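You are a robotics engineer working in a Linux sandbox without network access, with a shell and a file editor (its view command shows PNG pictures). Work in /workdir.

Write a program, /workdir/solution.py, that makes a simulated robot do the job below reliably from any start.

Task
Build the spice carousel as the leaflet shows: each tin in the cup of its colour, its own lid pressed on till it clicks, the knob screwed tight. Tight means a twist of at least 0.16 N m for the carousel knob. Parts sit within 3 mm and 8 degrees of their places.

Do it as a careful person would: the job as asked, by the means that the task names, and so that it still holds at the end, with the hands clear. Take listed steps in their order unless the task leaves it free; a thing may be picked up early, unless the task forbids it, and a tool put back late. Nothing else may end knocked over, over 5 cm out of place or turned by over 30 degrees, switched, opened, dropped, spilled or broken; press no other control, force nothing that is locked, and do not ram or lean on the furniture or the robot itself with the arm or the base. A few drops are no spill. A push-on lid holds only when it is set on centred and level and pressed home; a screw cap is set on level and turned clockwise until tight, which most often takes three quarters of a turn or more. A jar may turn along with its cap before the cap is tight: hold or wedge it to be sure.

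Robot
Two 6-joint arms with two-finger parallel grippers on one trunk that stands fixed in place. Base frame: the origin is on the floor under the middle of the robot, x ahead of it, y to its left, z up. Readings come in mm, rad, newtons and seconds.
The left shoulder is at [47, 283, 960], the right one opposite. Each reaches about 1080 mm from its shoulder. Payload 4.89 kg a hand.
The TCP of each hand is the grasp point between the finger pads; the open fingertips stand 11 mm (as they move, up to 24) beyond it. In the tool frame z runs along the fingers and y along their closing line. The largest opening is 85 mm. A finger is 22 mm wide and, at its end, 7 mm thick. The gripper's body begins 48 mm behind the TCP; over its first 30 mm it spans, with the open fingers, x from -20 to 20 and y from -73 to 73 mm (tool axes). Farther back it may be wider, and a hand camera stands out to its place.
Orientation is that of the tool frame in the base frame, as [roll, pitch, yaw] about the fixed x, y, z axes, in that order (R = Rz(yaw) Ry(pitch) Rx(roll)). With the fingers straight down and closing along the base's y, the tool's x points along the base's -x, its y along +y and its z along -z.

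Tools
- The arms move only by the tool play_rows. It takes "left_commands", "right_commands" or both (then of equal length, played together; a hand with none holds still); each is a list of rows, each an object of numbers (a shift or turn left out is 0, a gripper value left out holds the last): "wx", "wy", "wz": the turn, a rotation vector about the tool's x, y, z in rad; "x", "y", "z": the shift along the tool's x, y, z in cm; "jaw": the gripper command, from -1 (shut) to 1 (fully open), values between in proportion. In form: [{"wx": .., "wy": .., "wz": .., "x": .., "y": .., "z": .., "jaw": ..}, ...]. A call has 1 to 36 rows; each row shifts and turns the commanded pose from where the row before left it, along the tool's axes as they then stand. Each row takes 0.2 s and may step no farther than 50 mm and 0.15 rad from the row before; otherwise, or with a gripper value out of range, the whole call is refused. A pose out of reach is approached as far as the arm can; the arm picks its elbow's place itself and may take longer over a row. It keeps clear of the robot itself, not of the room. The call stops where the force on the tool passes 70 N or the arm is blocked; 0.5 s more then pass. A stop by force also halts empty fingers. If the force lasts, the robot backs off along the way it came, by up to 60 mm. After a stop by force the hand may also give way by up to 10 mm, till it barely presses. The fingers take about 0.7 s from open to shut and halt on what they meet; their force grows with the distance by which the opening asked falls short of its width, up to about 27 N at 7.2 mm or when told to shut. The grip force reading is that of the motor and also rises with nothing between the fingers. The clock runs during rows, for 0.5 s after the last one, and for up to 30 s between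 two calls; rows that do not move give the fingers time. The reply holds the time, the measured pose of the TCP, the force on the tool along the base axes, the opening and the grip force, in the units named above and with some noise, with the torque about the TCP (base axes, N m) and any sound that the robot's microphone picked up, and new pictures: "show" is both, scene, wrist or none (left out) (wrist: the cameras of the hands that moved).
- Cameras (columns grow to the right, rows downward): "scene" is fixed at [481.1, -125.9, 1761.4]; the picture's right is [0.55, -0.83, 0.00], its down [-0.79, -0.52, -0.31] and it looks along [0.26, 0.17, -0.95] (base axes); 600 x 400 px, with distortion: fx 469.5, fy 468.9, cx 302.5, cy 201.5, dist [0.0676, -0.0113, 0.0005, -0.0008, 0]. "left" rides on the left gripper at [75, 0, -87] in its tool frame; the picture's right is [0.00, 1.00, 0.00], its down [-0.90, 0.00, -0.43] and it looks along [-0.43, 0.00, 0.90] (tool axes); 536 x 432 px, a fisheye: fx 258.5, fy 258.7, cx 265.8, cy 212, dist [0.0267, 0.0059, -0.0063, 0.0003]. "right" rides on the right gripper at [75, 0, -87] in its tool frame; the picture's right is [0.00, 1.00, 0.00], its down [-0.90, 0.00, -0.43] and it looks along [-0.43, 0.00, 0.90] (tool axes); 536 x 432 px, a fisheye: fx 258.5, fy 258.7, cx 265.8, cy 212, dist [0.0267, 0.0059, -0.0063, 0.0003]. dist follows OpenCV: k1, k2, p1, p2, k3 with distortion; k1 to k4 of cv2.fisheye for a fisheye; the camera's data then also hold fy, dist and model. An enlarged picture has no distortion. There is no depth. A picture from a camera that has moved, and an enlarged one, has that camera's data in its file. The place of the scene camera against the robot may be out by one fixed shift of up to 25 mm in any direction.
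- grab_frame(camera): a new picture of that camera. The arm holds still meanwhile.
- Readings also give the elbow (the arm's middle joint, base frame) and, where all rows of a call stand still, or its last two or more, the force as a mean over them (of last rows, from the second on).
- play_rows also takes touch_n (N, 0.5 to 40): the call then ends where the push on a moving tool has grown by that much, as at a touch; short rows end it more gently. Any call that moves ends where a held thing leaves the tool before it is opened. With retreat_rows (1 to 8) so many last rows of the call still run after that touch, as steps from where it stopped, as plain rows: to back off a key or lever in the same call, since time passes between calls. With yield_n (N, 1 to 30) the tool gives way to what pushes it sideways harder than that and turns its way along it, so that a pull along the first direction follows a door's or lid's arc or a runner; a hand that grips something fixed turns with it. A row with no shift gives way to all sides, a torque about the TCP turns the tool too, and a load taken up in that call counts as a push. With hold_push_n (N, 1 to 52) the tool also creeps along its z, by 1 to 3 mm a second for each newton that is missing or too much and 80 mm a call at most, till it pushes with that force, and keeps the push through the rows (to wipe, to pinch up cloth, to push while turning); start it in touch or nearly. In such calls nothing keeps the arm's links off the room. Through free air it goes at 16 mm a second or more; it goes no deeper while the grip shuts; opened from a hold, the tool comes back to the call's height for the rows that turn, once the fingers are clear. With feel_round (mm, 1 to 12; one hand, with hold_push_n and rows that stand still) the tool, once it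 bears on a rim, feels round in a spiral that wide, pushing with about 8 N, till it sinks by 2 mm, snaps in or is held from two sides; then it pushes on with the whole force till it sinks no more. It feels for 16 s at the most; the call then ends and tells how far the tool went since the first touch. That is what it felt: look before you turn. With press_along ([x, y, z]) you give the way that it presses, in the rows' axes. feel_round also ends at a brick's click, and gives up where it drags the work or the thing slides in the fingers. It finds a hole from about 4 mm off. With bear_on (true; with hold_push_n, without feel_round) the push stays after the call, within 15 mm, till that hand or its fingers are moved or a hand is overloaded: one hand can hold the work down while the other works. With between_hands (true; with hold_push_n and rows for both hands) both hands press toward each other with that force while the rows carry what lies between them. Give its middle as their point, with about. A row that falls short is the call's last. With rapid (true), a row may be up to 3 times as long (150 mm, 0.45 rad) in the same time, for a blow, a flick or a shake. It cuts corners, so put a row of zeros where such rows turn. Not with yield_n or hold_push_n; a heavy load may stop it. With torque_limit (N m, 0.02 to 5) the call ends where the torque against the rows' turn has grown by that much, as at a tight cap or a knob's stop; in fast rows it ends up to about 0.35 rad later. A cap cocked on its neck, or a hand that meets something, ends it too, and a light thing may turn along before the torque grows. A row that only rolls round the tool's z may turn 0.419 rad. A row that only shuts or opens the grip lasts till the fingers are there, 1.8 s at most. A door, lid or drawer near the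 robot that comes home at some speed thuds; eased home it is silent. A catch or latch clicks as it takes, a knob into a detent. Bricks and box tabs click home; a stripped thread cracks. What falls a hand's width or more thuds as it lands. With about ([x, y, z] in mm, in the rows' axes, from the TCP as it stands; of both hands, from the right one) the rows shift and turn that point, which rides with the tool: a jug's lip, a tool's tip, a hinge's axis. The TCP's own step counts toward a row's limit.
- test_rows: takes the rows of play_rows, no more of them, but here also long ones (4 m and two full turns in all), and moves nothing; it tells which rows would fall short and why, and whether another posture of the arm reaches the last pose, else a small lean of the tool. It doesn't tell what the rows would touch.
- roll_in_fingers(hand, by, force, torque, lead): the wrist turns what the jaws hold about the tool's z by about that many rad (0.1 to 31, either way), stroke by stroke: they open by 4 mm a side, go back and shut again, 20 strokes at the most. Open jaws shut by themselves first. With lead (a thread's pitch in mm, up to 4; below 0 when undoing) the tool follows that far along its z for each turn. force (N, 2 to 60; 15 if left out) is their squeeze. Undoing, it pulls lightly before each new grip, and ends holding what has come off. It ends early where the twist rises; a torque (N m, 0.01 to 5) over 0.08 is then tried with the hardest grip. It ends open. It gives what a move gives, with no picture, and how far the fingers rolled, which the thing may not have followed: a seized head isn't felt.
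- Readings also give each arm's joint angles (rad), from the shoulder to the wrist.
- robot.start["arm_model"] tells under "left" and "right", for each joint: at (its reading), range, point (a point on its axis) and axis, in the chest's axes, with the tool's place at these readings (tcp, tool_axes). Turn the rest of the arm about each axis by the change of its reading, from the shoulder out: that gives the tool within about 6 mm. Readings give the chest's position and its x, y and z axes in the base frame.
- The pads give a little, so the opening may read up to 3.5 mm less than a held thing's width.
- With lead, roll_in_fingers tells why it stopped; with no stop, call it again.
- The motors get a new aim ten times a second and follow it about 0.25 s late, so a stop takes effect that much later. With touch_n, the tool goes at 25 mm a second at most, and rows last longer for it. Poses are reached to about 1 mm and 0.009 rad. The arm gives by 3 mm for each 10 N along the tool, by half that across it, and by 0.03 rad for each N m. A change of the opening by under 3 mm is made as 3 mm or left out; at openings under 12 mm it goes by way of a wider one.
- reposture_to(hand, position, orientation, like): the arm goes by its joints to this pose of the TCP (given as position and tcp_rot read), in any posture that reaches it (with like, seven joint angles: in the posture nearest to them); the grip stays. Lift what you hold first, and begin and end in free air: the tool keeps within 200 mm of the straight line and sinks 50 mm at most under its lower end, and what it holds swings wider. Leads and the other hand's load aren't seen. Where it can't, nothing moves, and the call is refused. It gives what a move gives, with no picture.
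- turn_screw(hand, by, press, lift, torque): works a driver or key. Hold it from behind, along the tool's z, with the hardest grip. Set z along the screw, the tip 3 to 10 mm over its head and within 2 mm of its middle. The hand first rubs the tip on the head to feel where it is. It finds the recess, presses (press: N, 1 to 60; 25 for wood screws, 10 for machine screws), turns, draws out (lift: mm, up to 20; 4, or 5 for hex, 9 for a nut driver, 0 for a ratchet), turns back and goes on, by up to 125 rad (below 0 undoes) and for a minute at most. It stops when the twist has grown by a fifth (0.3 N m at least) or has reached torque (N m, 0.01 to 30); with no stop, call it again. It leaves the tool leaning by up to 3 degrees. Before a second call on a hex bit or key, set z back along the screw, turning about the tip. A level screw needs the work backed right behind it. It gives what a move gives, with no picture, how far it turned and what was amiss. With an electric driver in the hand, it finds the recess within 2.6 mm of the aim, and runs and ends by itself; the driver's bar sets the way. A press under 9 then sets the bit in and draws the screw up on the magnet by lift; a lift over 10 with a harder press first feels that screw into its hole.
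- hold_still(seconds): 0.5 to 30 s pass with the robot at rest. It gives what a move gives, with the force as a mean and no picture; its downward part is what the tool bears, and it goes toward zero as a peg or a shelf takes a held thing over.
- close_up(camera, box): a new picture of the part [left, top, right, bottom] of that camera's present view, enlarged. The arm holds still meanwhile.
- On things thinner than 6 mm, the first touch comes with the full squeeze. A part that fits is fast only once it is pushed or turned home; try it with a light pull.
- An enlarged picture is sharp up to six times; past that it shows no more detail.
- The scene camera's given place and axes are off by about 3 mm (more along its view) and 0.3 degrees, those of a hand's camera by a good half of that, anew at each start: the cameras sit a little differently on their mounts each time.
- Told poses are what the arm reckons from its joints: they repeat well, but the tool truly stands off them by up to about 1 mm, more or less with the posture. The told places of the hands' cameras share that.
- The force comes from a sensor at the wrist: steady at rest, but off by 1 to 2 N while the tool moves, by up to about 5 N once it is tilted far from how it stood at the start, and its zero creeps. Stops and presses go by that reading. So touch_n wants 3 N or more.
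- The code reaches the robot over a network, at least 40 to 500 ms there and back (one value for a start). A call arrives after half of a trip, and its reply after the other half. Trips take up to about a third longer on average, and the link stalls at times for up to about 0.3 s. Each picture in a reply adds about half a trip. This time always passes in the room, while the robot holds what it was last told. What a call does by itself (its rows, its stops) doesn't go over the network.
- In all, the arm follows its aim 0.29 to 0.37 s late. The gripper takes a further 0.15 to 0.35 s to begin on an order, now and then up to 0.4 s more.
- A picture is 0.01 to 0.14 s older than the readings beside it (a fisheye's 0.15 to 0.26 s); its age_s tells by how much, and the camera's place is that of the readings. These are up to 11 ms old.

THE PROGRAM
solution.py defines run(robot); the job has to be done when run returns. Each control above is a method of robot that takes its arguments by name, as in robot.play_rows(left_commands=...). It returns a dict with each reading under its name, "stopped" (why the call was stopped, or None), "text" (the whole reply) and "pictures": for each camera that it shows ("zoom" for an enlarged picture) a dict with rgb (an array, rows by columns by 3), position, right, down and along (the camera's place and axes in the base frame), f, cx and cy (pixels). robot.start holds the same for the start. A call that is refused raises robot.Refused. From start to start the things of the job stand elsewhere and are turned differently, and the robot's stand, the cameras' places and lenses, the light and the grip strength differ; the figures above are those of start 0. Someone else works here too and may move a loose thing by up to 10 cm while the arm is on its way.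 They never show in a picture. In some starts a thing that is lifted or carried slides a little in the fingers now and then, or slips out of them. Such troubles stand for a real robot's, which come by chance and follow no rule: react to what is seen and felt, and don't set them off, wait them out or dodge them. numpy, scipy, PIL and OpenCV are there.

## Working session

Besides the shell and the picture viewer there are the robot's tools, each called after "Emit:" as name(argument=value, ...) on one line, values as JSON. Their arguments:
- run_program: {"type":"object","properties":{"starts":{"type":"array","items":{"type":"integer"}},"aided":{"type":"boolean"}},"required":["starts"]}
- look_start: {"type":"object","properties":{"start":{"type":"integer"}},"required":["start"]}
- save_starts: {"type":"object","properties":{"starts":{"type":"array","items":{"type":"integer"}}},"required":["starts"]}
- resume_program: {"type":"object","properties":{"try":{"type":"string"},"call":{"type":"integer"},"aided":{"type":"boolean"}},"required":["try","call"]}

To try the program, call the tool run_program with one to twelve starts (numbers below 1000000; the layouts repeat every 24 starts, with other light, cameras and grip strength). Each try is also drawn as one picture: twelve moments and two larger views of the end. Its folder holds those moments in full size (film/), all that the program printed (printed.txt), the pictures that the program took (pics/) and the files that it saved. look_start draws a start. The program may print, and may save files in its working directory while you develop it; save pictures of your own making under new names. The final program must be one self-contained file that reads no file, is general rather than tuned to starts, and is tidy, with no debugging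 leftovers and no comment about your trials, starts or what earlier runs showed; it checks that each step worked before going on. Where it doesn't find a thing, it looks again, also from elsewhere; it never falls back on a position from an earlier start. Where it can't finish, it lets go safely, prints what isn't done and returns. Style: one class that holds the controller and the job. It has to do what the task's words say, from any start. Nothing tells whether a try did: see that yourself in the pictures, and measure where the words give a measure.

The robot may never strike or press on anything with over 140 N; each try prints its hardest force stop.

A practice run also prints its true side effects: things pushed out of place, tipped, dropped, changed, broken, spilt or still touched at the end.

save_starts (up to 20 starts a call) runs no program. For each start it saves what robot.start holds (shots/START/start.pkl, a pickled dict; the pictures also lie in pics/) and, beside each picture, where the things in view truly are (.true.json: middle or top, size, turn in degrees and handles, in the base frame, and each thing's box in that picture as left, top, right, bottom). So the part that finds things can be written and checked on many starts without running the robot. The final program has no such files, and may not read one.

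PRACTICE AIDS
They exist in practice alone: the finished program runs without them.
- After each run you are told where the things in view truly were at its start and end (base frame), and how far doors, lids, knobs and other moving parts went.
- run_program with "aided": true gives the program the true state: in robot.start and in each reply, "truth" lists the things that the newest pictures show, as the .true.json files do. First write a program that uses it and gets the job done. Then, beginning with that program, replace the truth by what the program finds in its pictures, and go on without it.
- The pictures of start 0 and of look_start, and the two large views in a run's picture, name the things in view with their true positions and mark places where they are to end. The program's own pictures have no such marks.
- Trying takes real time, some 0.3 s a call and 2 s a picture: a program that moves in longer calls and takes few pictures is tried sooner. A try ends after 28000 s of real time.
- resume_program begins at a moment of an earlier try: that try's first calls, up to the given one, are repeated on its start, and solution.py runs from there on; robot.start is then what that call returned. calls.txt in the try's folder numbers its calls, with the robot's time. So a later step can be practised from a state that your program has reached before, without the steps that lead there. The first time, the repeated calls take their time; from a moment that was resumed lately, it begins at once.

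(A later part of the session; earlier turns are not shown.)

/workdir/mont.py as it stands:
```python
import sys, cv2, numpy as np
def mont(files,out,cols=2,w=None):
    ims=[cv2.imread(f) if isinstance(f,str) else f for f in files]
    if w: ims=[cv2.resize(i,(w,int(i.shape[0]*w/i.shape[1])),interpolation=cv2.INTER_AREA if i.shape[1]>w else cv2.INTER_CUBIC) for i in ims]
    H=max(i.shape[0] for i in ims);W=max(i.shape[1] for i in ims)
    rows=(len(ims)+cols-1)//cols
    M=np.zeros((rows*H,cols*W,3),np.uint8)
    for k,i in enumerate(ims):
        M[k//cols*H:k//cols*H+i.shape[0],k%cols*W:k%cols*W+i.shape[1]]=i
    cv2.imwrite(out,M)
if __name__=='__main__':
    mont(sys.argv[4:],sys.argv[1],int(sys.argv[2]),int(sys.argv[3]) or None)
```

```bash
cd /workdir && cat src/e_handle.py && cat dev/t15.py && cat dev/t3.py && cat dev/hook.py | head -80 && ls runs | tail -20 && ls shots | tr '\n' ' '
```

```text
    # ---- moving and looking ----

    def travel(self, hand, goal):
        """Goes up, over and down to a pose, after sending the other arm out of the way."""
        if self.active is not hand:
            self.travel(self.active, self.active.home)
        self.active = hand
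        local = self.swept_points(hand.gap, hand.held, hand.grip)
        route = self.route(hand, hand.pose, goal, local, self.obstacles(hand))
        if route is None:
            raise RuntimeError(f"the {hand.name} arm has no way to its goal")
        self.move(hand, *route, goal, step=45.0)

    def move(self, hand, *waypoints, **options):
        """A move that nothing should stop, and in which nothing should be lost."""
        stopped = self.glide(hand, *waypoints, **options)
        self.check_hold(hand)
        if stopped:
            raise RuntimeError(f"the {hand.name} hand was stopped: {stopped}")

    def obstacles(self, hand):
        return self.columns(part for part in self.parts.values() if part is not hand.held)

    @staticmethod
    def at_height(pose, height):
        return np.r_[pose[:2], height, pose[3:]]

    def above(self, hand, pose):
        """The pose raised to a safe height."""
        local = self.swept_points(hand.gap, hand.held, hand.grip)
        return self.at_height(pose, max(self.level(pose[None], local, self.obstacles(hand))[0], pose[2]))

    def check_hold(self, hand):
        """Updates the pose of the held part, and raises if it has left the fingers."""
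        part = hand.held
        if part is None:
            return
        position, axes = self.measured(hand.name)
        part.pos, part.rot = position + axes @ hand.grip[0], axes @ hand.grip[1]
        gap = float(self.reading(hand, "finger_gap"))
        if gap < 0.6 * hand.gap or "left the tool" in (self.state["stopped"] or ""):
            hand.held, hand.gap = None, gap
            raise RuntimeError(f"the {part.name} slipped out of the fingers")

    def note_grip(self, hand):
        position, axes = self.measured(hand.name)
        hand.grip = (axes.T @ (hand.held.pos - position), axes.T @ hand.held.rot)

    def freedoms(self, part, shift, lift):
        """The twists by which a resting part may differ from its supposed pose."""
        spin = 0.1 * (part.kind == "deck" or self.slant(part) > 1)
        return np.diag([shift, shift, lift, 0, 0, spin])

    def sight(self, hand, part, search, lift=0.6):
        """Looks at a resting part and fits it."""
        size = self.size(part)
        view = self.snap(hand, self.middle(part), np.hypot(size[0], size[1] / 2) + search + 4)
        freedoms = self.freedoms(part, search / 2, lift)
        swing = 0 if not freedoms[5, 5] else 30 if part.seated else 10
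        turns = UP * np.radians(np.arange(-swing, swing + 1, 5))[:, None]
        return self.fit(view, part, freedoms, search, self.others(part), turns)

    def sight_in_hand(self, hand):
        """Looks at the held part and corrects the record of how it lies in the fingers. Tells whether it has slid."""
        part = hand.held
        position, axes = self.measured(hand.name)
        size = self.size(part)
        view = self.snap(hand, self.middle(part), np.hypot(size[0], size[1] / 2) + 12)
        x, y, z = axes.T
        none = np.zeros(3)
        ways = np.array([[*x, *none], [*z, *none], [*y, *none], [*none, *y], [*none, *x], [*none, *part.rot[:, 2]]])
        spin, pivot = 0.03 * (part.kind == "deck"), position + z * (self.tip(hand.gap) - 5)
        kept = self.fit(view, part, ways * np.c_[[0.7, 0.5, 0.3, 0.005, 0.002, spin]], 0, pivot=pivot)
        slid = self.fit(view, part, ways * np.c_[[3, 3, 0.3, 0.05, 0.002, spin]], 16, (),
                        y * np.radians(np.arange(-20, 21, 4))[:, None], pivot)
        found = slid if slid.score > kept.score + 0.1 else kept
        if found.score < FAINT_SCORE:
            raise RuntimeError(f"the {part.name} can't be made out in the fingers")
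        part.pos, part.rot = found.pos, found.rot
        self.note_grip(hand)
        return found is slid

    # ---- taking and setting down ----

    def grasp(self, part, planner):
        """Closes the fingers on a part as the planner says, asking it again if the part is found elsewhere."""
        for _ in range(4):
            plan = planner()
            if plan.hand is None:
                raise RuntimeError(f"there is no way to take the {part.name}")
            hand, planned, width = plan.hand, self.middle(part), self.width(part, plan.grasp[3])
            self.jaws(hand, width + OPEN_BY)
            self.travel(hand, self.above(hand, plan.grasp))
            self.locate(hand, part)
            yaws = np.concatenate(self.grasp_yaws(part))
            pose = self.grasp_poses(part, [yaws[abs(yaws - plan.grasp[3]).argmin()]], plan.grasp[4])[0]
            if np.linalg.norm(self.middle(part) - planned) < 5 and abs(pose[3] - plan.grasp[3]) < 8:
                break
        else:
            raise RuntimeError(f"the {part.name} is not where it was seen")
        self.move(hand, self.at_height(pose, hand.pose[2]), self.at_height(pose, min(hand.pose[2], pose[2] + 60)))
        if self.glide(hand, pose, step=5.0, touch_n=7.0) and self.shortfall(hand, pose) > 3:
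            raise RuntimeError(f"the fingers met something on their way down to the {part.name}")
        if abs(self.jaws(hand, 0) - width + 1) > 4:
            self.jaws(hand, width + OPEN_BY)
            raise RuntimeError(f"the fingers missed the {part.name}")
        return plan

    def take(self, part, planner):
        """Picks a part up, and lifts it slowly till it is clear of its neighbours. Returns the plan."""
        plan = self.grasp(part, planner)
        hand = plan.hand
        hand.way_back = SimpleNamespace(hand=hand, goal=hand.pose, seat=part.pos, lean=self.lean(part))
        hand.held, part.doubted, self.heard = part, False, ""
        self.note_grip(hand)
        # The closing pads centre the part and set it square between them.
        place, rot = hand.grip
        if not self.endwise(part, hand.pose[3]):
            rot = Rotation.from_rotvec(np.cross(rot[:, 2], rot[:, 2] * [1, 0, 1])).as_matrix() @ rot
        hand.grip = (np.r_[place[0], -rot[1, 2] * self.size(part)[1] / 2, place[2]], rot)
        self.move(hand, self.above(hand, hand.pose), step=10.0)
        return plan

    def shortfall(self, hand, goal):
        return self.measured(hand.name)[0][2] - goal[2]

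    def lower(self, hand, goal):
        """Lowers the held part straight down until it bears. Returns how far above the goal that was."""
        for height, step, force in ((4.0, 5.0, 7.0), (-2.5, 1.3, 5.0)):
            if hand.pose[2] > goal[2] + height:
                stopped = self.glide(hand, self.at_height(hand.pose, goal[2] + height),
                                     step=step, free=False, touch_n=force)
                self.check_hold(hand)
                if stopped:
                    break
        return self.shortfall(hand, goal)

    def feel_in(self, hand):
        """Lets the held part feel round for its hole with a light push."""
        self.call("play_rows", **{hand.name + "_commands": [{}] * 3}, hold_push_n=5.0, feel_round=3.0,
                  press_along=(-hand.aim[1][2]).tolist())
        self.resync(hand)
        self.check_hold(hand)

    def let_go(self, hand):
        hand.held = None
        self.jaws(hand, hand.gap + RELEASE_BY)
        self.move(hand, self.above(hand, hand.pose), step=25.0)

    def look_beside(self, hand, goal):
        """Carries the held part to a pose beside its goal, from which the camera sees the seat."""
        offset = (self.size(hand.held)[0] + 32) * np.r_[self.frame(goal)[:, 1], 0, 0]
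        top = self.above(hand, goal)
        poses = np.array([self.above(hand, top + offset), self.above(hand, top - offset)])
        self.travel(hand, poses[self.posture(hand, poses)[0].argmax()])
from off import *
import os,glob; os.chdir('/tmp')
from multiprocessing import Pool
class L:
    Refused=Exception; n=0
    def log(s,*a): pass
class Done(Exception): pass
class Sim(Dev):
    def take(b,p,planner):
        plan=planner()
        if plan.hand is None: raise RuntimeError('no way')
        grip=b.grip_at(plan.grasp,p); place,rot=grip
        if not b.endwise(p,plan.grasp[3]): rot=Rotation.from_rotvec(np.cross(rot[:,2],rot[:,2]*[1,0,1])).as_matrix()@rot
        grip=(np.r_[place[0],-rot[1,2]*b.size(p)[1]/2,place[2]],rot)
        goal=b.seat_poses(grip,plan.seat,plan.goal[3:4],plan.lean)[0]
        ax=b.frame(goal); p.pos,p.rot=goal[:3]+ax@grip[0],ax@grip[1]; b.active=plan.hand
        if plan.lean<1: p.rot=b.turn(UP,b.spin(p.rot)); p.pos[2]=b.table
        b.out+=f'[{plan.hand.name[0]} {plan.grasp[3:].round()}->{plan.goal[3:].round()} c={plan.cost:.0f}] '
        return plan
    def set_down(b,plan): pass
    def look_beside(b,*a): raise Done
def one(i):
    rng=np.random.default_rng(i); names=sys.argv[1].split(',')
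    name=names[i%len(names)]; fs=sorted(glob.glob(f'/workdir/runs/02[12]_*/ck_{name}.pkl')); f=fs[rng.integers(len(fs))]
    b=Sim.load(L(),f); p=b.kit[name.replace('_',' ')]; t=time.process_time(); c=b.kit['foot'].pos[:2]
    for _ in range(2000):
        a=rng.uniform(0,7); r=69+b.size(p)[0]+(12 if name=='knob' else 0)+rng.uniform(8,50)
        xy=c+r*np.array([np.cos(a),np.sin(a)])
        q=b.posed(p,b.turn(UP,rng.uniform(0,360))@b.turn([0,1,0],84 if name=='knob' else 0),xy)
        k=np.round((xy-WORKSPACE[0,0])/3).astype(int)
        if b.aside(xy[None],b.columns(b.others(p))).min()>b.size(p)[0]+8 and b.overlap(q,b.others(p))<0.1 and b.ground[k[1],k[0]]>b.size(p)[0]+25 and np.linalg.norm(xy-b.middle(p)[:2])<190: break
    else: return None
    p.pos,p.rot=q.pos,q.rot; b.out=f'{i} {name} {f[14:25]} at {b.middle(p).round()[:2]} r={r:.0f} a={np.degrees(a):.0f} h={b.heading(p):.0f}: '
    try: b.bring(p,*([(0,)] if name=='knob' else []))
    except Done: pass
    except RuntimeError as e: b.out+='FAIL'
    return b.out+f' {time.process_time()-t:.0f}s'
if __name__=='__main__':
    for r in Pool(2).imap(one,range(int(sys.argv[2]),int(sys.argv[3]))):
        if r: print(r,flush=True)
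from off import *
from multiprocessing import Pool
def one(n):
    cv2.setNumThreads(1)
    b,V,T=load(n); V=V[:8]; b.table=740.; t=time.time()
    for v in V: v.bare=b.bare_map(v); v.patches={}
    b.white=np.exp(np.insert(np.median([v.tint for v in V],0),1,0))
    F={}; b.recognise(V,F)
    for k,f in F.items(): p=b.kit[k]; p.pos,p.rot=f.pos,f.rot; b.parts[k]=p
    b.note_clutter(V); site,way=b.building_site()
    im=np.dstack([np.clip(b.ground,0,120)]*3).astype(np.uint8)
    for c,col in [(c,(0,0,255)) for c in b.clutter[:-1]]+[(c,(0,255,0)) for c in b.columns(b.parts.values(),False)]+[((*site[:2],69),(255,255,0))]: cv2.circle(im,(int((c[0]-480)/3),int((c[1]+520)/3)),int(c[2]/3),col,1)
    y=int((b.clutter[-1][1]+400+520)/3); im[max(y,0)]=255
    out=f'{n} n={len(F)} min={min((round(f.score,2),k) for k,f in F.items())} clutter={len(b.clutter)} site={site[:2]} way={[p.name for p in way]} '
    for p in way: del b.parts[p.name]
    p=b.plan(b.parts['foot'],site,40); out+=f'foot:{p.cost:.0f} '; b.parts['foot'].pos=site
    for step,name in [(s,p.name) for s,p in b.steps_left()[1:]]:
        if name not in b.parts: continue
        part=b.parts[name]; seat=b.seat(part) if name!='knob' else None
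        p=b.plan(part,seat,b.rise(part),b.wanted_spin(part)) if seat is not None else b.plan_aside(part,lambda q:b.plan(q,b.seat(part),15,tilts=(0,)))
        out+=f'{p.cost:.0f} '
        if p.hand and seat is not None: part.rot=b.turn(UP,b.spin(part.rot)+p.goal[3]-p.grasp[3]); b.active=p.hand
        if seat is not None: part.pos=seat
    return out+f'{time.time()-t:.0f}s',im
if __name__=='__main__':
    R=Pool(2).map(one,range(24,28))
    for r in R: print(r[0])
    mont([r[1] for r in R],'/workdir/pics/m1.png',6)


# ======== dev hook ========
import pickle, os, json, time
NAMES={'carousel foot':('foot','foot'),'thrust washer':('washer','washer'),'spacer tube':('spacer','spacer'),'herb deck':('herb deck','deck'),'spice deck':('spice deck','deck'),
 'thyme tin':('green tin','open tin'),'sage tin':('teal tin','closed tin'),'basil tin':('purple tin','closed tin'),'chili tin':('red tin','open tin'),'annatto tin':('orange tin','open tin'),
 'mustard tin':('yellow tin','closed tin'),'green tin lid':('green lid','lid'),'red tin lid':('red lid','lid'),'orange tin lid':('orange lid','lid'),'carousel knob':('knob','knob')}
class Spy:
    def __init__(s,robot,b=None):
        s.r=robot; s.start=robot.start; s.Refused=robot.Refused; s.n=0; s.f=open('log.txt','w',buffering=1); s.truth={}; s.note(robot.start)
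    def note(s,r):
        t=r.get('truth') or []
        if isinstance(t,dict): t=t.get('things',[])
        for x in t: s.truth[NAMES.get(x['name'],(x['name'],))[0]]=x
    def log(s,*a): print(*a,file=s.f)
    def __getattr__(s,name):
        def f(**k):
            r=getattr(s.r,name)(**k); s.n+=1; s.note(r)
            if name!='close_up':
                h=k.get('hand') or ('left' if 'left_commands' in k else 'right')
                rows=k.get(h+'_commands',[])
                o={a:b for a,b in k.items() if 'commands' not in a}
                snd=[l for l in r['text'].split('\n') if not l.startswith(('left_','right_','time_s','chest','truth','stopped in','left joints','right joints'))]
                s.log(f"  #{s.n} {r.get('time_s')} {name[:4]} {h[0]} n={len(rows)} {o or ''} p={r.get(h+'_position')} F={r.get(h+'_force')} T={r.get(h+'_wrist_torque')} gap={r.get(h+'_finger_gap')} {(r['stopped'] or '').replace('the force on the tool changed by as much as was asked','TOUCH').split('; the commanded')[0]} | {' '.join(snd)[:400]}")
            return r
        return f
class Dev(CarouselBuilder):
    pic=0
    def fit(self,view,part,*a,**k):
        q=super().fit(view,part,*a,**k)
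        if getattr(self,'quiet',0): return q
        t=self.robot.truth.get(part.name); held=any(h.held is self.kit[part.name] for h in self.hands.values())
        Dev.pic+=1
        self.robot.log(f"  fit {self.robot.n} {part.name}{' (held)' if held else ''} d={(q.pos-part.pos).round(1)} rot={np.degrees(Rotation.from_matrix(q.rot@part.rot.T).as_rotvec()).round(1)} sc={q.score:.2f} mid={self.middle(q).round(1)}", f"true={t['centre']} tilt={t['tilt']}" if t else '')
        im=np.ascontiguousarray(view.rgb[...,::-1]); blockers=list(a[2]) if len(a)>2 else []
        pts,_=self.contour(view,q,blockers,2.0)
        for u in self.project(view,pts@q.rot.T+q.pos): cv2.circle(im,tuple(np.round(u).astype(int).tolist()),1,(255,0,255),-1)
        cv2.putText(im,f"{self.robot.n} {part.name} {q.score:.2f}",(4,22),0,.7,(255,255,0),2)
        cv2.imwrite(f"f{self.robot.n:03d}_{Dev.pic:03d}.jpg",im)
        return q
    def plan(self,part,*a,**k):
        t=time.process_time(); p=super().plan(part,*a,**k)
        self.robot.log('  plan',part.name,p.hand and (p.hand.name,p.grasp.round(0).astype(int).tolist(),p.goal.round(0).astype(int).tolist(),round(float(p.cost),1)),round(time.process_time()-t,1))
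        return p
    def place_foot(self,p): self.save('foot'); return super().place_foot(p)
    def fit_on(self,p): self.save(p.name.replace(' ','_')); return super().fit_on(p)
    def press_lid(self,p): self.save(p.name.replace(' ','_')); return super().press_lid(p)
    def screw_knob(self,p): self.save('knob'); return super().screw_knob(p)
    def inspect(self,place,radius):
        V=super().inspect(place,radius); self.close.append((place,[SimpleNamespace(**vars(v)|dict(slopes={})) for v in V])); return V
    def find_fallen(self,views,part,places,known):
        self.close=[]; t=time.process_time(); q=super().find_fallen(views,part,places,known); T=self.robot.truth.get(part.name); C=self.close; del self.close
        self.robot.log(f'  fallen {self.robot.n} {part.name} sc={q.score:.2f} cpu={time.process_time()-t:.0f} places={len(C)}/{len(places)}', f'mid={self.middle(q).round()} lean={self.lean(q):.0f}' if q.score else '', f"true={T['centre']} tilt={T['tilt']}" if T else '')
        pickle.dump(dict(close=C,part=part,places=places,known=known,truth=T,result=q),open(f'fallen{self.robot.n}.pkl','wb'))
        ims=[]
        for place,V in C[:3]:
            row=[]
            for v in V:
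                im=np.ascontiguousarray(v.rgb[...,::-1])
                if q.score:
                    for u in self.project(v,self.contour(v,q,known,2.0)[0]@q.rot.T+q.pos): cv2.circle(im,tuple(np.round(u).astype(int).tolist()),1,(255,0,255),-1)
                row.append(cv2.resize(im,(360,360),interpolation=cv2.INTER_AREA))
            ims.append(np.hstack(row+[np.zeros((360,360,3),np.uint8)]*(4-len(row))))
        if ims: cv2.imwrite(f'fallen{self.robot.n}.jpg',np.vstack(ims))
        return q
    def free_hand(self):
        import traceback
        e=traceback.format_exc(); self.robot.log('!! MISHAP',e.splitlines()[-1] if 'RuntimeError' in e else e); self.save(f'mishap{self.robot.n}'); return super().free_hand()
    def calibrate(self,h):
        super().calibrate(h); self.robot.log('  cal',h.name,round(h.calibration,2),h.camera_shift.round(1))
    def recognise(self,views,found):
        had=set(found); t=time.process_time(); before=pickle.dumps((self.snapshot(),found)); super().recognise(views,found); T=self.robot.truth
        for v in views: v.slopes={}; v.patches={}
        pickle.dump(dict(views=[SimpleNamespace(**{**vars(v),'bare':None}) for v in views],truth=T,before=before),open(f'survey{self.robot.n}.pkl','wb'))
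        self.robot.log(f'  survey {self.robot.n} table={self.table:.1f} cpu={time.process_time()-t:.0f} missing={[n for n in self.kit if n not in found]}',
            ' '.join(f"{n}:{p.score:.2f}/{np.linalg.norm(self.middle(p)-T[n]['centre']) if n in T else -1:.0f}/{self.lean(p):.0f}v{T[n]['tilt'] if n in T else -1}" for n,p in found.items() if n not in had and not self.unmoved(p)))
    def snapshot(self):
        d={k:v for k,v in vars(self).items() if k not in('robot','sections','mishaps')}; d['state']={k:v for k,v in d['state'].items() if k not in('pictures',)}; return d
    def save(self,tag):
        pickle.dump((self.snapshot(),self.robot.n,self.robot.truth),open(f'ck_{tag}.pkl','wb')); self.robot.log(f'== ck {tag} call {self.robot.n}')
027_start131
028_start126
029_start124
030_start129
031_start145
031_start148
031_start150
031_start155
032_start12
032_start13
032_start14
032_start15
032_start16
032_start17
032_start18
032_start19
032_start20
032_start21
032_start22
032_start23
0 1 10 11 2 3 4 5 6 7 8 9 
```

```bash
cd /workdir && cat src/b_core.py
```

```text
class CarouselBuilder:
    """The controller of both arms and the job that they do."""

    def __init__(self, robot):
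        self.robot = robot
        self.state = dict(robot.start)
        # Until it is measured, the table is taken to be as high as the start pose allows.
        self.table = self.state["right_position"][2] - 200
        self.heard = ""
        self.mishaps = (RuntimeError, ValueError, LookupError, cv2.error, robot.Refused)
        self.kit = {name: SimpleNamespace(name=name, kind=kind, colour=colour, pos=None, rot=np.eye(3), seated=False,
                                          doubted=False)
                    for name, (kind, colour) in KIT.items()}
        self.parts = {}
        self.seen = set()
        self.white = np.ones(3)
        self.clutter = np.zeros((0, 5))
        self.ground = None
        self.sections = {kind: self.section_mask(profile) for kind, profile in PROFILES.items()}
        self.hands = {}
        for name, side in SIDE.items():
            position, axes = self.measured(name)
            picture = robot.start["pictures"][name]
            self.hands[name] = SimpleNamespace(
                name=name, side=side, lens=picture, held=None, grip=None, gap=85.0, way_back=None, calibration=0.0,
                base=np.add(self.state["chest position"], robot.start["arm_model"][name]["point"][0]),
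                aim=(position, axes), aim_trust=1, pose=np.r_[position, 0.0, 0.0],
                home=np.array([470.0, side * 400.0, position[2], 0.0, 0.0]),
                camera_at=axes.T @ (picture["position"] - position),
                camera_axes=np.array([picture[key] for key in ("right", "down", "along")]) @ axes,
                camera_shift=np.zeros(3), camera_turn=np.eye(3))
        self.active = self.hands["left"]

    # ---- geometry of the robot ----

    @staticmethod
    def turn(axis, degrees):
        return Rotation.from_rotvec(np.asarray(axis, float) * np.radians(degrees)).as_matrix()

    @staticmethod
    def wrapped(degrees):
        return (degrees + 180) % 360 - 180

    @staticmethod
    def frame(pose):
        """The tool's axes, as columns, at one hand pose or an array of them."""
        yaw, tilt = np.radians(pose[..., 3]), np.radians(pose[..., 4:5])
        ahead = np.stack([np.cos(yaw), np.sin(yaw), 0 * yaw], -1)
        across = np.stack([-np.sin(yaw), np.cos(yaw), 0 * yaw], -1)
        sine, cosine = np.sin(tilt), np.cos(tilt)
        return np.stack([-cosine * ahead - sine * UP, across, sine * ahead - cosine * UP], -1)

    def posture(self, hand, poses):
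        """For each pose: the reach that the arm has to spare, and the middles of its wrist housings."""
        axes = self.frame(poses)
        wrist = poses[:, :3] - TOOL_LENGTH * axes[:, :, 2]
        out = wrist - hand.base
        heading = np.arctan2(out[:, 1], out[:, 0])
        heading += hand.side * np.arcsin(np.minimum(WRIST_OFFSET / np.hypot(out[:, 0], out[:, 1]), 1))
        ahead = np.c_[np.cos(heading), np.sin(heading), 0 * heading]
        across = np.cross(UP, ahead)
        link = np.cross(axes[:, :, 2], across)
        link /= np.linalg.norm(link, axis=1, keepdims=True)
        knuckle = wrist - WRIST_LINK * link
        spare = ARM_LENGTH - np.hypot(((knuckle - hand.base) * ahead).sum(1), knuckle[:, 2] - hand.base[2])
        roll = np.degrees(np.arctan2((link * axes[:, :, 1]).sum(1), -(link * axes[:, :, 0]).sum(1)))
        wound = np.maximum(abs(roll), abs(poses[:, 3] - np.degrees(heading))) > 166
        housings = np.stack([wrist, knuckle, knuckle + hand.side * 130 * across], 1)
        return np.where(wound, -1000.0, spare), housings

    @staticmethod
    def tip(gap):
        return float(np.interp(gap, *TIP_BY_GAP))

    def hand_boxes(self, gap):
        """Boxes (low corner, high corner) in the tool frame that cover the hand; the camera's come last."""
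        half, tip = gap / 2, self.tip(gap)
        finger = [((-11, half, tip - 37.5), (11, half + 7.5, tip)),
                  ((-9, half + 7, tip - 45), (9, half + 13.5, tip - 6)),
                  ((-15, half + 1, tip - 56), (15, half + 32, tip - 39)),
                  ((-15, half + 12, -92), (15, 62 + 0.15 * gap, tip - 54)),
                  ((-20, max(0.55 * half, 11), -62), (20, half + 12, tip - 50))]
        mirrored = [((low[0], -high[1], low[2]), (high[0], -low[1], high[2])) for low, high in finger]
        body = [((-20, -28, -62), (20, 28, -48)), ((-20, -42, -100), (20, 42, -62)), ((-38, -38, -200), (38, 38, -97)),
                ((-55, -17, -122), (-31, 17, -81)), ((38, -6, -126), (70, 6, -102)),
                ((62, -16, -112), (86, 16, -82)), ((72, -16, -118), (98, 16, -97))]
        return np.array(finger + mirrored + body, float)

    def hand_points(self, gap):
        """Points on the hand's skin, in the tool frame."""
        points = []
        for low, high in self.hand_boxes(gap):
            counts = 2 * np.ceil((high - low) / np.interp(high[2], [-95, 0], [42, 16])).astype(int) + 1
            grid = np.stack(np.meshgrid(*map(np.linspace, low, high, counts)), -1).reshape(-1, 3)
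            points.append(grid[((grid == low) | (grid == high)).any(1)])
        return np.concatenate(points)

    # ---- commands ----

    def call(self, control, **arguments):
        reply = getattr(self.robot, control)(**arguments)
        self.state.update(reply)
        self.heard += " ".join(line for line in reply["text"].splitlines() if line.startswith("heard"))
        return reply

    def measured(self, name):
        return (np.array(self.state[name + "_position"], float),
                Rotation.from_euler("xyz", self.state[name + "_tcp_rot"]).as_matrix())

    def reading(self, hand, what):
        return np.array(self.state[f"{hand.name}_{what}"], float)

    def resync(self, hand):
        """Takes the measured pose as the commanded one, after a call that chose its own end."""
        position, axes = hand.aim = self.measured(hand.name)
        hand.aim_trust = 0
        yaw = np.degrees(np.arctan2(-axes[0, 1], axes[1, 1]))
        joints = np.degrees(self.reading(hand, "joint angles"))
        yaw += 360 * np.round((hand.side * (joints[6] - joints[0]) - yaw) / 360)
        hand.pose = np.r_[position, yaw, np.degrees(np.arctan2(-axes[2, 0], -axes[2, 2]))]

    def glide(self, hand, *waypoints, step=35.0, free=True, **options):
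        """Moves straight through the waypoints. Returns why it was stopped, or None."""
        poses, last, way = [], hand.pose, np.zeros(5)
        for goal in waypoints:
            change = goal - last
            size = max(np.linalg.norm(change[:3]) / step, np.hypot(*change[3:]) / 7.5)
            if size < 0.002:
                continue
            if poses and way @ change < 0.6 * np.linalg.norm(way) * np.linalg.norm(change):
                poses.append(last)
            poses += list(np.linspace(last, goal, int(np.ceil(size)) + 1)[1:])
            last, way = goal, change
        poses.append(last)
        position, axes = hand.aim
        rows = []
        for pose in poses:
            shift = axes.T @ (pose[:3] - position) / 10
            twist = Rotation.from_matrix(axes.T @ self.frame(pose)).as_rotvec()
            rows.append(dict(zip(("x", "y", "z", "wx", "wy", "wz"), map(float, np.round(np.r_[shift, twist], 6)))))
            position, axes = pose[:3], self.frame(pose)
        for first in range(0, len(rows), 36):
            reply = self.call("play_rows", **{hand.name + "_commands": rows[first:first + 36]}, **options)
            hand.pose = poses[min(first + 35, len(poses) - 1)].copy()
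            if reply["stopped"] or "out of reach" in reply["text"]:
                self.resync(hand)
                return reply["stopped"] or "out of reach"
        hand.aim = (position, axes)
        if free:
            # The joints stick a little, so each reading only nudges the estimate of the commanded pose.
            true_position, true_axes = self.measured(hand.name)
            gain = 1.0 if np.linalg.norm(true_position - position) > 2.5 else max(1 / (hand.aim_trust + 1), 0.3)
            hand.aim_trust += 1
            twist = Rotation.from_matrix(axes.T @ true_axes).as_rotvec()
            hand.aim = (position + gain * (true_position - position),
                        axes @ Rotation.from_rotvec(gain * twist).as_matrix())
        return None

    def jaws(self, hand, gap):
        """Drives the jaws towards an opening and returns the one that they reach."""
        self.call("play_rows", **{hand.name + "_commands": [{"jaw": float(np.clip(gap / 42.5 - 1, -1, 1))}]})
        hand.gap = float(self.reading(hand, "finger_gap"))
        return hand.gap

    # ---- pictures ----

    def snap(self, hand, point, radius):
        """An enlarged picture of the ball of that radius round a point, from the hand's camera."""
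        position, axes = self.measured(hand.name)
        lens = hand.lens
        ray = hand.camera_axes @ (axes.T @ (point - position) - hand.camera_at)
        off_axis = np.hypot(*ray[:2]) + 1e-9
        middle = np.array([lens["cx"], lens["cy"]]) + lens["f"] * np.arctan2(off_axis, ray[2]) * ray[:2] / off_axis
        size = np.array(lens["rgb"].shape[1::-1])
        half = np.clip(lens["f"] * np.arctan(radius / np.linalg.norm(ray)), 36, size[1] / 2)
        middle = np.clip(middle, half, size - half)
        box = [int(round(edge)) for edge in np.r_[middle - half, middle + half]]
        picture = self.robot.close_up(camera=hand.name, box=box)["pictures"]["zoom"]
        looks = np.array([picture[key] for key in ("right", "down", "along")])
        return SimpleNamespace(
            rgb=picture["rgb"], f=picture["f"], centre=np.array([picture["cx"], picture["cy"]]), slopes={},
            origin=picture["position"] + axes @ hand.camera_shift, axes=looks @ axes @ hand.camera_turn.T @ axes.T,
            tool=(position, axes), boxes=self.hand_boxes(hand.gap)[:-3])

    @staticmethod
    def project(view, points):
        rays = (points - view.origin) @ view.axes.T
        return view.centre + view.f * rays[..., :2] / np.maximum(rays[..., 2:], 1e-3)

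    @staticmethod
    def sample(image, pixels):
        pixels = pixels.astype(np.float32)
        return cv2.remap(image, pixels[..., 0], pixels[..., 1], cv2.INTER_LINEAR)

    @staticmethod
    def edge_field(image, blur):
        """The colour structure tensor of an image as (energy, cos 2a, sin 2a); a is the direction across the edge."""
        smooth = cv2.GaussianBlur(np.sqrt(image.astype(np.float32) + 12) * 22, (0, 0), blur)
        dx, dy = (cv2.Sobel(smooth, -1, *order) * (blur / 8) for order in ((1, 0), (0, 1)))
        return np.stack([(dx * dx + dy * dy).sum(2), (dx * dx - dy * dy).sum(2), 2 * (dx * dy).sum(2)], -1)

    def across(self, view, blur, pixels, normals):
        """At pixels (n x m) along n normals: the slope across the edge, and how well an edge there agrees (-1 to 1)."""
        if blur not in view.slopes:
            view.slopes[blur] = self.edge_field(view.rgb, blur)
        field = self.sample(view.slopes[blur], pixels)
        nx, ny = normals[:, :1], normals[:, 1:]
        lean = field[..., 1] * (nx * nx - ny * ny) + field[..., 2] * 2 * nx * ny
        return np.sqrt(np.maximum(field[..., 0] + lean, 0) / 2), lean / (field[..., 0] + EDGE_SLOPE ** 2)

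    def normals(self, view, points, tangents):
        pixels = self.project(view, points)
        along = self.project(view, points + 0.1 * tangents) - pixels
        return pixels, along[:, ::-1] * [-1, 1] / (np.linalg.norm(along, axis=1, keepdims=True) + 1e-9)

    def nearest_edges(self, view, pixels, normals, reach):
        """How far along each normal the likeliest edge within reach lies, and its weight."""
        steps = np.arange(-np.ceil(reach) - 0.5, np.ceil(reach) + 0.6, 0.5)
        slope, _ = self.across(view, 1.0, pixels[:, None] + normals[:, None] * steps[:, None], normals)
        inner = slope[:, 1:-1]
        merit = ((inner >= slope[:, :-2]) & (inner > slope[:, 2:])) * inner * np.exp(-(steps[1:-1] / reach) ** 2)
        best, each = merit.argmax(1) + 1, np.arange(len(pixels))
        before, peak, after = (slope[each, best + k] for k in (-1, 0, 1))
        offset = steps[best] + 0.25 * (before - after) / np.minimum(before - 2 * peak + after, -1e-6)
        weight = (merit.max(1) > 0) * peak ** 2 / (peak ** 2 + 9 * EDGE_SLOPE ** 2) / (1 + (2.5 * offset / reach) ** 2)
        return np.where(weight > 0, offset, 0), weight

    # ---- fitting shapes to pictures ----

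    @staticmethod
    def section_mask(profile):
        """How deep inside a turned shape each point of its half section lies, at five points to the mm."""
        mask = np.zeros((800, 400), np.uint8)
        cv2.fillPoly(mask, [np.round((np.array(profile) + [0, 1]) * 5).astype(np.int32)], 1)
        axis = mask[:, 0].copy()
        mask = cv2.erode(mask, np.ones((3, 3), np.uint8))
        mask[:, 0] = axis
        return cv2.distanceTransform(mask, cv2.DIST_L2, 5) / 5

    def depth_in(self, kind, points):
        rows = np.clip(points[..., 2] * 5 + 5.5, 0, 799).astype(int)
        columns = np.minimum(np.hypot(points[..., 0], points[..., 1]) * 5 + 0.5, 399).astype(int)
        return self.sections[kind][rows, columns]

    @staticmethod
    def cup_offset(index):
        angle = np.radians(120 * index)
        return CUP_CIRCLE * np.array([np.cos(angle), np.sin(angle), 0])

    def solids(self, part):
        """The turned shapes that a part consists of, each with its offset."""
        cups = [("cup", self.cup_offset(index)) for index in range(3)] if part.kind == "deck" else []
        return [(part.kind, np.zeros(3))] + cups

    def hidden(self, view, points, blockers):
        """Which points are outside the picture or behind the hand or one of the blockers."""
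        pixels = self.project(view, points)
        hidden = ((pixels < 4) | (pixels > np.array(view.rgb.shape[1::-1]) - 5)).any(1)
        rays = view.origin - points
        position, axes = view.tool
        start, way = ((points - position) @ axes)[:, None], (rays @ axes)[:, None] + 1e-9
        low, high = (view.boxes[:, 0] - 0.7 - start) / way, (view.boxes[:, 1] + 0.7 - start) / way
        hidden |= (np.maximum(np.minimum(low, high).max(2), 0) < np.maximum(low, high).min(2)).any(1)
        rays /= np.linalg.norm(rays, axis=1, keepdims=True)
        for part in blockers:
            for kind, offset in self.solids(part):
                size = np.max(PROFILES[kind], 0)
                start, way = (points - part.pos) @ part.rot - offset, rays @ part.rot
                miss = np.linalg.norm(np.cross(start - UP * size[1] / 2, way), axis=1)
                near = np.flatnonzero(~hidden & (miss < np.hypot(size[0], size[1] / 2) + 1))
                hidden[near] = self.depth_in(kind, start[near, None] + way[near, None] * RAY_STEPS[:, None]).any(1)
        return hidden

    def contour(self, view, part, blockers, spacing):
        """Points and tangents, in the part's frame, of those of its edges and outlines that the view shows."""
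        points, tangents = [], []
        for kind, offset in self.solids(part):
            eye = (view.origin - part.pos) @ part.rot - offset
            profile = PROFILES[kind]
            for (r0, z0), (r1, z1) in zip(profile, profile[1:] + profile[:1]):
                if r0 == 0:
                    continue
                angles = np.linspace(0, 2 * np.pi, int(np.clip(2 * np.pi * r0 / spacing, 16, 150)), endpoint=False)
                points.append(offset + np.c_[r0 * np.cos(angles), r0 * np.sin(angles), z0 + 0 * angles])
                tangents.append(np.c_[-np.sin(angles), np.cos(angles), 0 * angles])
                if z1 - z0 <= 4:
                    continue
                grazing = (r0 + (r1 - r0) / (z1 - z0) * (eye[2] - z0)) / (np.hypot(*eye[:2]) + 1e-9)
                if abs(grazing) < 0.95:
                    for angle in np.arctan2(eye[1], eye[0]) + np.array([-1, 1]) * np.arccos(grazing):
                        ends = np.array([[r * np.cos(angle), r * np.sin(angle), z] for r, z in ((r0, z0), (r1, z1))])
                        line = np.linspace(*ends, int((z1 - z0) / spacing / 1.5) + 3)[1:-1]
                        points.append(offset + line)
                        tangents.append(np.tile((ends[1] - ends[0]) / np.hypot(r1 - r0, z1 - z0), (len(line), 1)))
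        points, tangents = np.concatenate(points), np.concatenate(tangents)
        seen = ~self.hidden(view, points @ part.rot.T + part.pos, [part] + blockers)
        return points[seen], tangents[seen]

    @staticmethod
    def copied(part, pos, rot):
        """A copy of the part at another pose."""
        return SimpleNamespace(**{**vars(part), "pos": pos, "rot": rot})

    def moved(self, part, twist, pivot):
        """A copy of the part, shifted by twist[:3] and turned about the pivot by the rotation vector twist[3:]."""
        turn = Rotation.from_rotvec(twist[3:]).as_matrix()
        return self.copied(part, pivot + turn @ (part.pos - pivot) + twist[:3], turn @ part.rot)

    def align(self, views, edges, body, freedoms, pivot, reaches):
        """Fits the pose of a body to the pictures' edges; edges(view, body) gives the points and tangents in its frame.

        Each row of freedoms is a twist that the body may make, scaled to the size that is to be expected.
        """
        amounts = np.zeros(len(freedoms))
        for index, reach in enumerate(reaches):
            now = self.moved(body, amounts @ freedoms, pivot)
            if index % 3 == 0:
                outlines = [(view, *edges(view, now)) for view in views]
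            stiffness, pull = np.eye(len(amounts)), -amounts
            for view, local, directions in outlines:
                if len(local) < 12:
                    continue
                pixel = np.linalg.norm(pivot - view.origin) / view.f
                points = local @ now.rot.T + now.pos
                pixels, normals = self.normals(view, points, directions @ now.rot.T)
                offset, weight = self.nearest_edges(view, pixels, normals, max(reach / pixel, 1.5))
                weight *= (pixel / 0.6) ** 2 * 200 / len(points)
                nudged = points + 0.01 * (freedoms[:, None, :3] + np.cross(freedoms[:, None, 3:], points - pivot))
                effects = ((self.project(view, nudged) - pixels) * normals).sum(2) * 100
                stiffness += (effects * weight) @ effects.T
                pull += effects @ (weight * offset)
            amounts += np.linalg.solve(stiffness, pull)
        return self.moved(body, amounts @ freedoms, pivot)

    def sweep(self, view, local, directions, body, shifts, blur):
        """How well the edges of a body agree with the picture, blurred by that length, at each of the shifts."""
        if len(local) < 12:
            return np.full(len(shifts), -1.0)
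        points = local @ body.rot.T + body.pos
        blur = max(1.0, round(blur * view.f / np.linalg.norm(points.mean(0) - view.origin)))
        _, normals = self.normals(view, points, directions @ body.rot.T)
        return self.across(view, blur, self.project(view, points[:, None] + shifts), normals)[1].mean(0)

    def fit(self, view, part, freedoms, search, blockers=(), turns=(np.zeros(3),), pivot=None):
        """Finds a part near its supposed pose; returns a copy of it with the fitted pose and a score.

        It is first sought as far as search along the first two freedoms, at each of the trial turns.
        """
        blockers = list(blockers)
        pivot = self.middle(part) if pivot is None else pivot
        pixel = np.linalg.norm(pivot - view.origin) / view.f
        pitch = max(search / 14, 0.7, pixel)
        ways = freedoms[:2, :3] / np.linalg.norm(freedoms[:2, :3], axis=1, keepdims=True)
        ticks = np.arange(-np.ceil(search / pitch), np.ceil(search / pitch) + 1) * pitch
        shifts = np.stack(np.meshgrid(ticks, ticks), -1).reshape(-1, 2) @ ways
        best = (-np.inf, part)
        for turn in turns:
            trial = self.moved(part, np.r_[0, 0, 0, turn], pivot)
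            scores = self.sweep(view, *self.contour(view, trial, blockers, 5.0), trial, shifts, 0.6 * pitch)
            if scores.max() > best[0]:
                best = (scores.max(), self.moved(trial, np.r_[shifts[scores.argmax()], 0, 0, 0], pivot))
        found = self.align([view], lambda _, body: self.contour(view, body, blockers, 2.0), best[1], freedoms, pivot,
                           np.array([1.6, 1.3, 1.0, 0.8, 0.6, 0.5, 0.4]) * max(1.0, pitch / 1.2))
        local, directions = self.contour(view, found, blockers, 2.0)
        score = self.sweep(view, local, directions, found, np.zeros((1, 3)), 0.25)[0]
        found.score = score / CLEAR_SCORES[part.kind]
        return found

    @staticmethod
    def middle(part):
        return part.pos + part.rot[:, 2] * np.max(PROFILES[part.kind], 0)[1] / 2

    def calibrate(self, hand):
        """Corrects the pose of the hand's camera from where it sees the open finger pads."""
        hand.camera_shift, hand.camera_turn = np.zeros(3), np.eye(3)
        position, axes = self.measured(hand.name)
        view = self.snap(hand, position - 6 * axes[:, 2], 70)
        ends = (np.array(PAD_EDGES) + [0, self.reading(hand, "finger_gap") / 2, 0])
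        ends = np.concatenate([ends, ends * [1, -1, 1]])
        local = np.linspace(ends[:, 0], ends[:, 1], 14).reshape(-1, 3)
        directions = np.tile(ends[:, 1] - ends[:, 0], (14, 1))
        directions /= np.linalg.norm(directions, axis=1, keepdims=True)
        pads = SimpleNamespace(pos=position, rot=axes)
        ticks = np.arange(-7.2, 7.3, 0.6)
        shifts = np.stack(np.meshgrid(ticks, ticks, ticks), -1).reshape(-1, 3)
        pads.pos = position + shifts[self.sweep(view, local, directions, pads, shifts, 0.0).argmax()]
        pads = self.align([view], lambda *_: (local, directions), pads, np.diag([3, 3, 3, 0.006, 0.006, 0.006]),
                          position, [0.9, 0.8, 0.6, 0.6, 0.5, 0.5])
        hand.camera_turn = pads.rot.T @ axes
        hand.camera_shift = pads.rot.T @ (view.origin - pads.pos) - axes.T @ (view.origin - position)
        hand.calibration = self.sweep(view, local, directions, pads, np.zeros((1, 3)), 0.0)[0]
```

```bash
cd /workdir && cat dev/off.py && ls runs/032_start14 && ls runs/032_start14/pics | head -30 && ls runs/*/ck_foot.pkl | tr '\n' ' ' && sed -n 80,140p dev/hook.py && cat dev/r1.py && cat build.sh
```

```text
import sys,pickle,time,numpy as np,cv2
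sys.path[:0]=['/workdir','/workdir/dev']
import glob
src=''.join(open(f).read() for f in sorted(glob.glob('/workdir/src/[a-f]_*.py')))+open('/workdir/dev/hook.py').read()
exec(compile(src,'sol','exec'),globals())
from mont import mont
class R:
    Refused=Exception
    def __init__(s,n): s.start=pickle.load(open(f'/workdir/shots/{n%24}/start.pkl','rb'))
def load(n):
    d=pickle.load(open(glob.glob(f'/workdir/runs/*_start{n}/survey.pkl')[-1],'rb')); b=CarouselBuilder(R(n)); return b,d['views'],d['truth']
calls.txt
film
film.png
pics
printed.txt
solution.py
000_left.json
000_left.png
000_right.json
000_right.png
000_scene.json
000_scene.png
003_zoom.json
003_zoom.png
005_zoom.json
005_zoom.png
007_zoom.json
007_zoom.png
010_zoom.json
010_zoom.png
014_zoom.json
014_zoom.png
015_zoom.json
015_zoom.png
017_zoom.json
017_zoom.png
020_zoom.json
020_zoom.png
022_zoom.json
022_zoom.png
025_zoom.json
025_zoom.png
037_zoom.json
037_zoom.png
045_zoom.json
045_zoom.png
runs/008_start0/ck_foot.pkl runs/008_start6/ck_foot.pkl runs/008_start8/ck_foot.pkl runs/008_start9/ck_foot.pkl runs/013_start0/ck_foot.pkl runs/013_start8/ck_foot.pkl runs/016_start0/ck_foot.pkl runs/016_start1/ck_foot.pkl runs/016_start6/ck_foot.pkl runs/016_start9/ck_foot.pkl runs/021_start48/ck_foot.pkl runs/021_start49/ck_foot.pkl runs/021_start50/ck_foot.pkl runs/021_start56/ck_foot.pkl runs/022_start51/ck_foot.pkl runs/022_start52/ck_foot.pkl runs/022_start53/ck_foot.pkl runs/022_start55/ck_foot.pkl runs/022_start58/ck_foot.pkl runs/022_start59/ck_foot.pkl runs/023_start72/ck_foot.pkl runs/023_start73/ck_foot.pkl runs/023_start74/ck_foot.pkl runs/023_start75/ck_foot.pkl runs/023_start76/ck_foot.pkl runs/023_start77/ck_foot.pkl runs/023_start78/ck_foot.pkl runs/023_start81/ck_foot.pkl runs/024_start100/ck_foot.pkl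 runs/024_start101/ck_foot.pkl runs/024_start96/ck_foot.pkl runs/024_start97/ck_foot.pkl runs/024_start98/ck_foot.pkl runs/024_start99/ck_foot.pkl         pickle.dump((self.snapshot(),self.robot.n,self.robot.truth),open(f'ck_{tag}.pkl','wb')); self.robot.log(f'== ck {tag} call {self.robot.n}')
    @classmethod
    def load(cls,robot,path):
        b=cls.__new__(cls); d,n,tr=pickle.load(open(path,'rb')); vars(b).update(d); b.robot=robot; robot.n=n; robot.truth=tr
        b.mishaps=(RuntimeError,ValueError,LookupError,robot.Refused); b.sections={kind:b.section_mask(p) for kind,p in PROFILES.items()}; return b
def true_parts(b,T):
    b.table=740.; cl=[]
    for n,t in T.items():
        kinds={v[0]:v[1] for v in NAMES.values()}
        if n not in kinds: cl.append((*t['centre'][:2],t['size'][0]/2,t['foot_top_z'][1],0)); continue
        p=SimpleNamespace(name=n,kind=kinds[n],colour=KIT[n][1],doubted=False,pos=np.array([*t['centre'][:2],740.]),rot=np.eye(3),seated=False)
        if p.kind=='deck': p.rot=b.turn(UP,t['yaw']+DECK_YAW[n])
        if n=='knob':
            p.rot=b.turn(UP,t['yaw']+KNOB_YAW)@b.turn([0,1,0],83); p.pos=np.array(t['centre'],float)-32*p.rot[:,2]
        b.parts[n]=p
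    b.clutter=np.array(cl).reshape(-1,5)
DECK_YAW={'herb deck':150,'spice deck':330}; KNOB_YAW=180
def run(robot):
    import traceback
    b=Dev(Spy(robot))
    try: b.build(); b.save('end')
    except Exception as e:
        print('CRASH',repr(e)); b.robot.log(traceback.format_exc())
#!/bin/sh
cd /workdir; if [ -n "$1" ]; then cat src/[a-f]_*.py dev/hook.py "$@" > solution.py; else cat src/*.py > solution.py; fi; python3 -m py_compile solution.py
```

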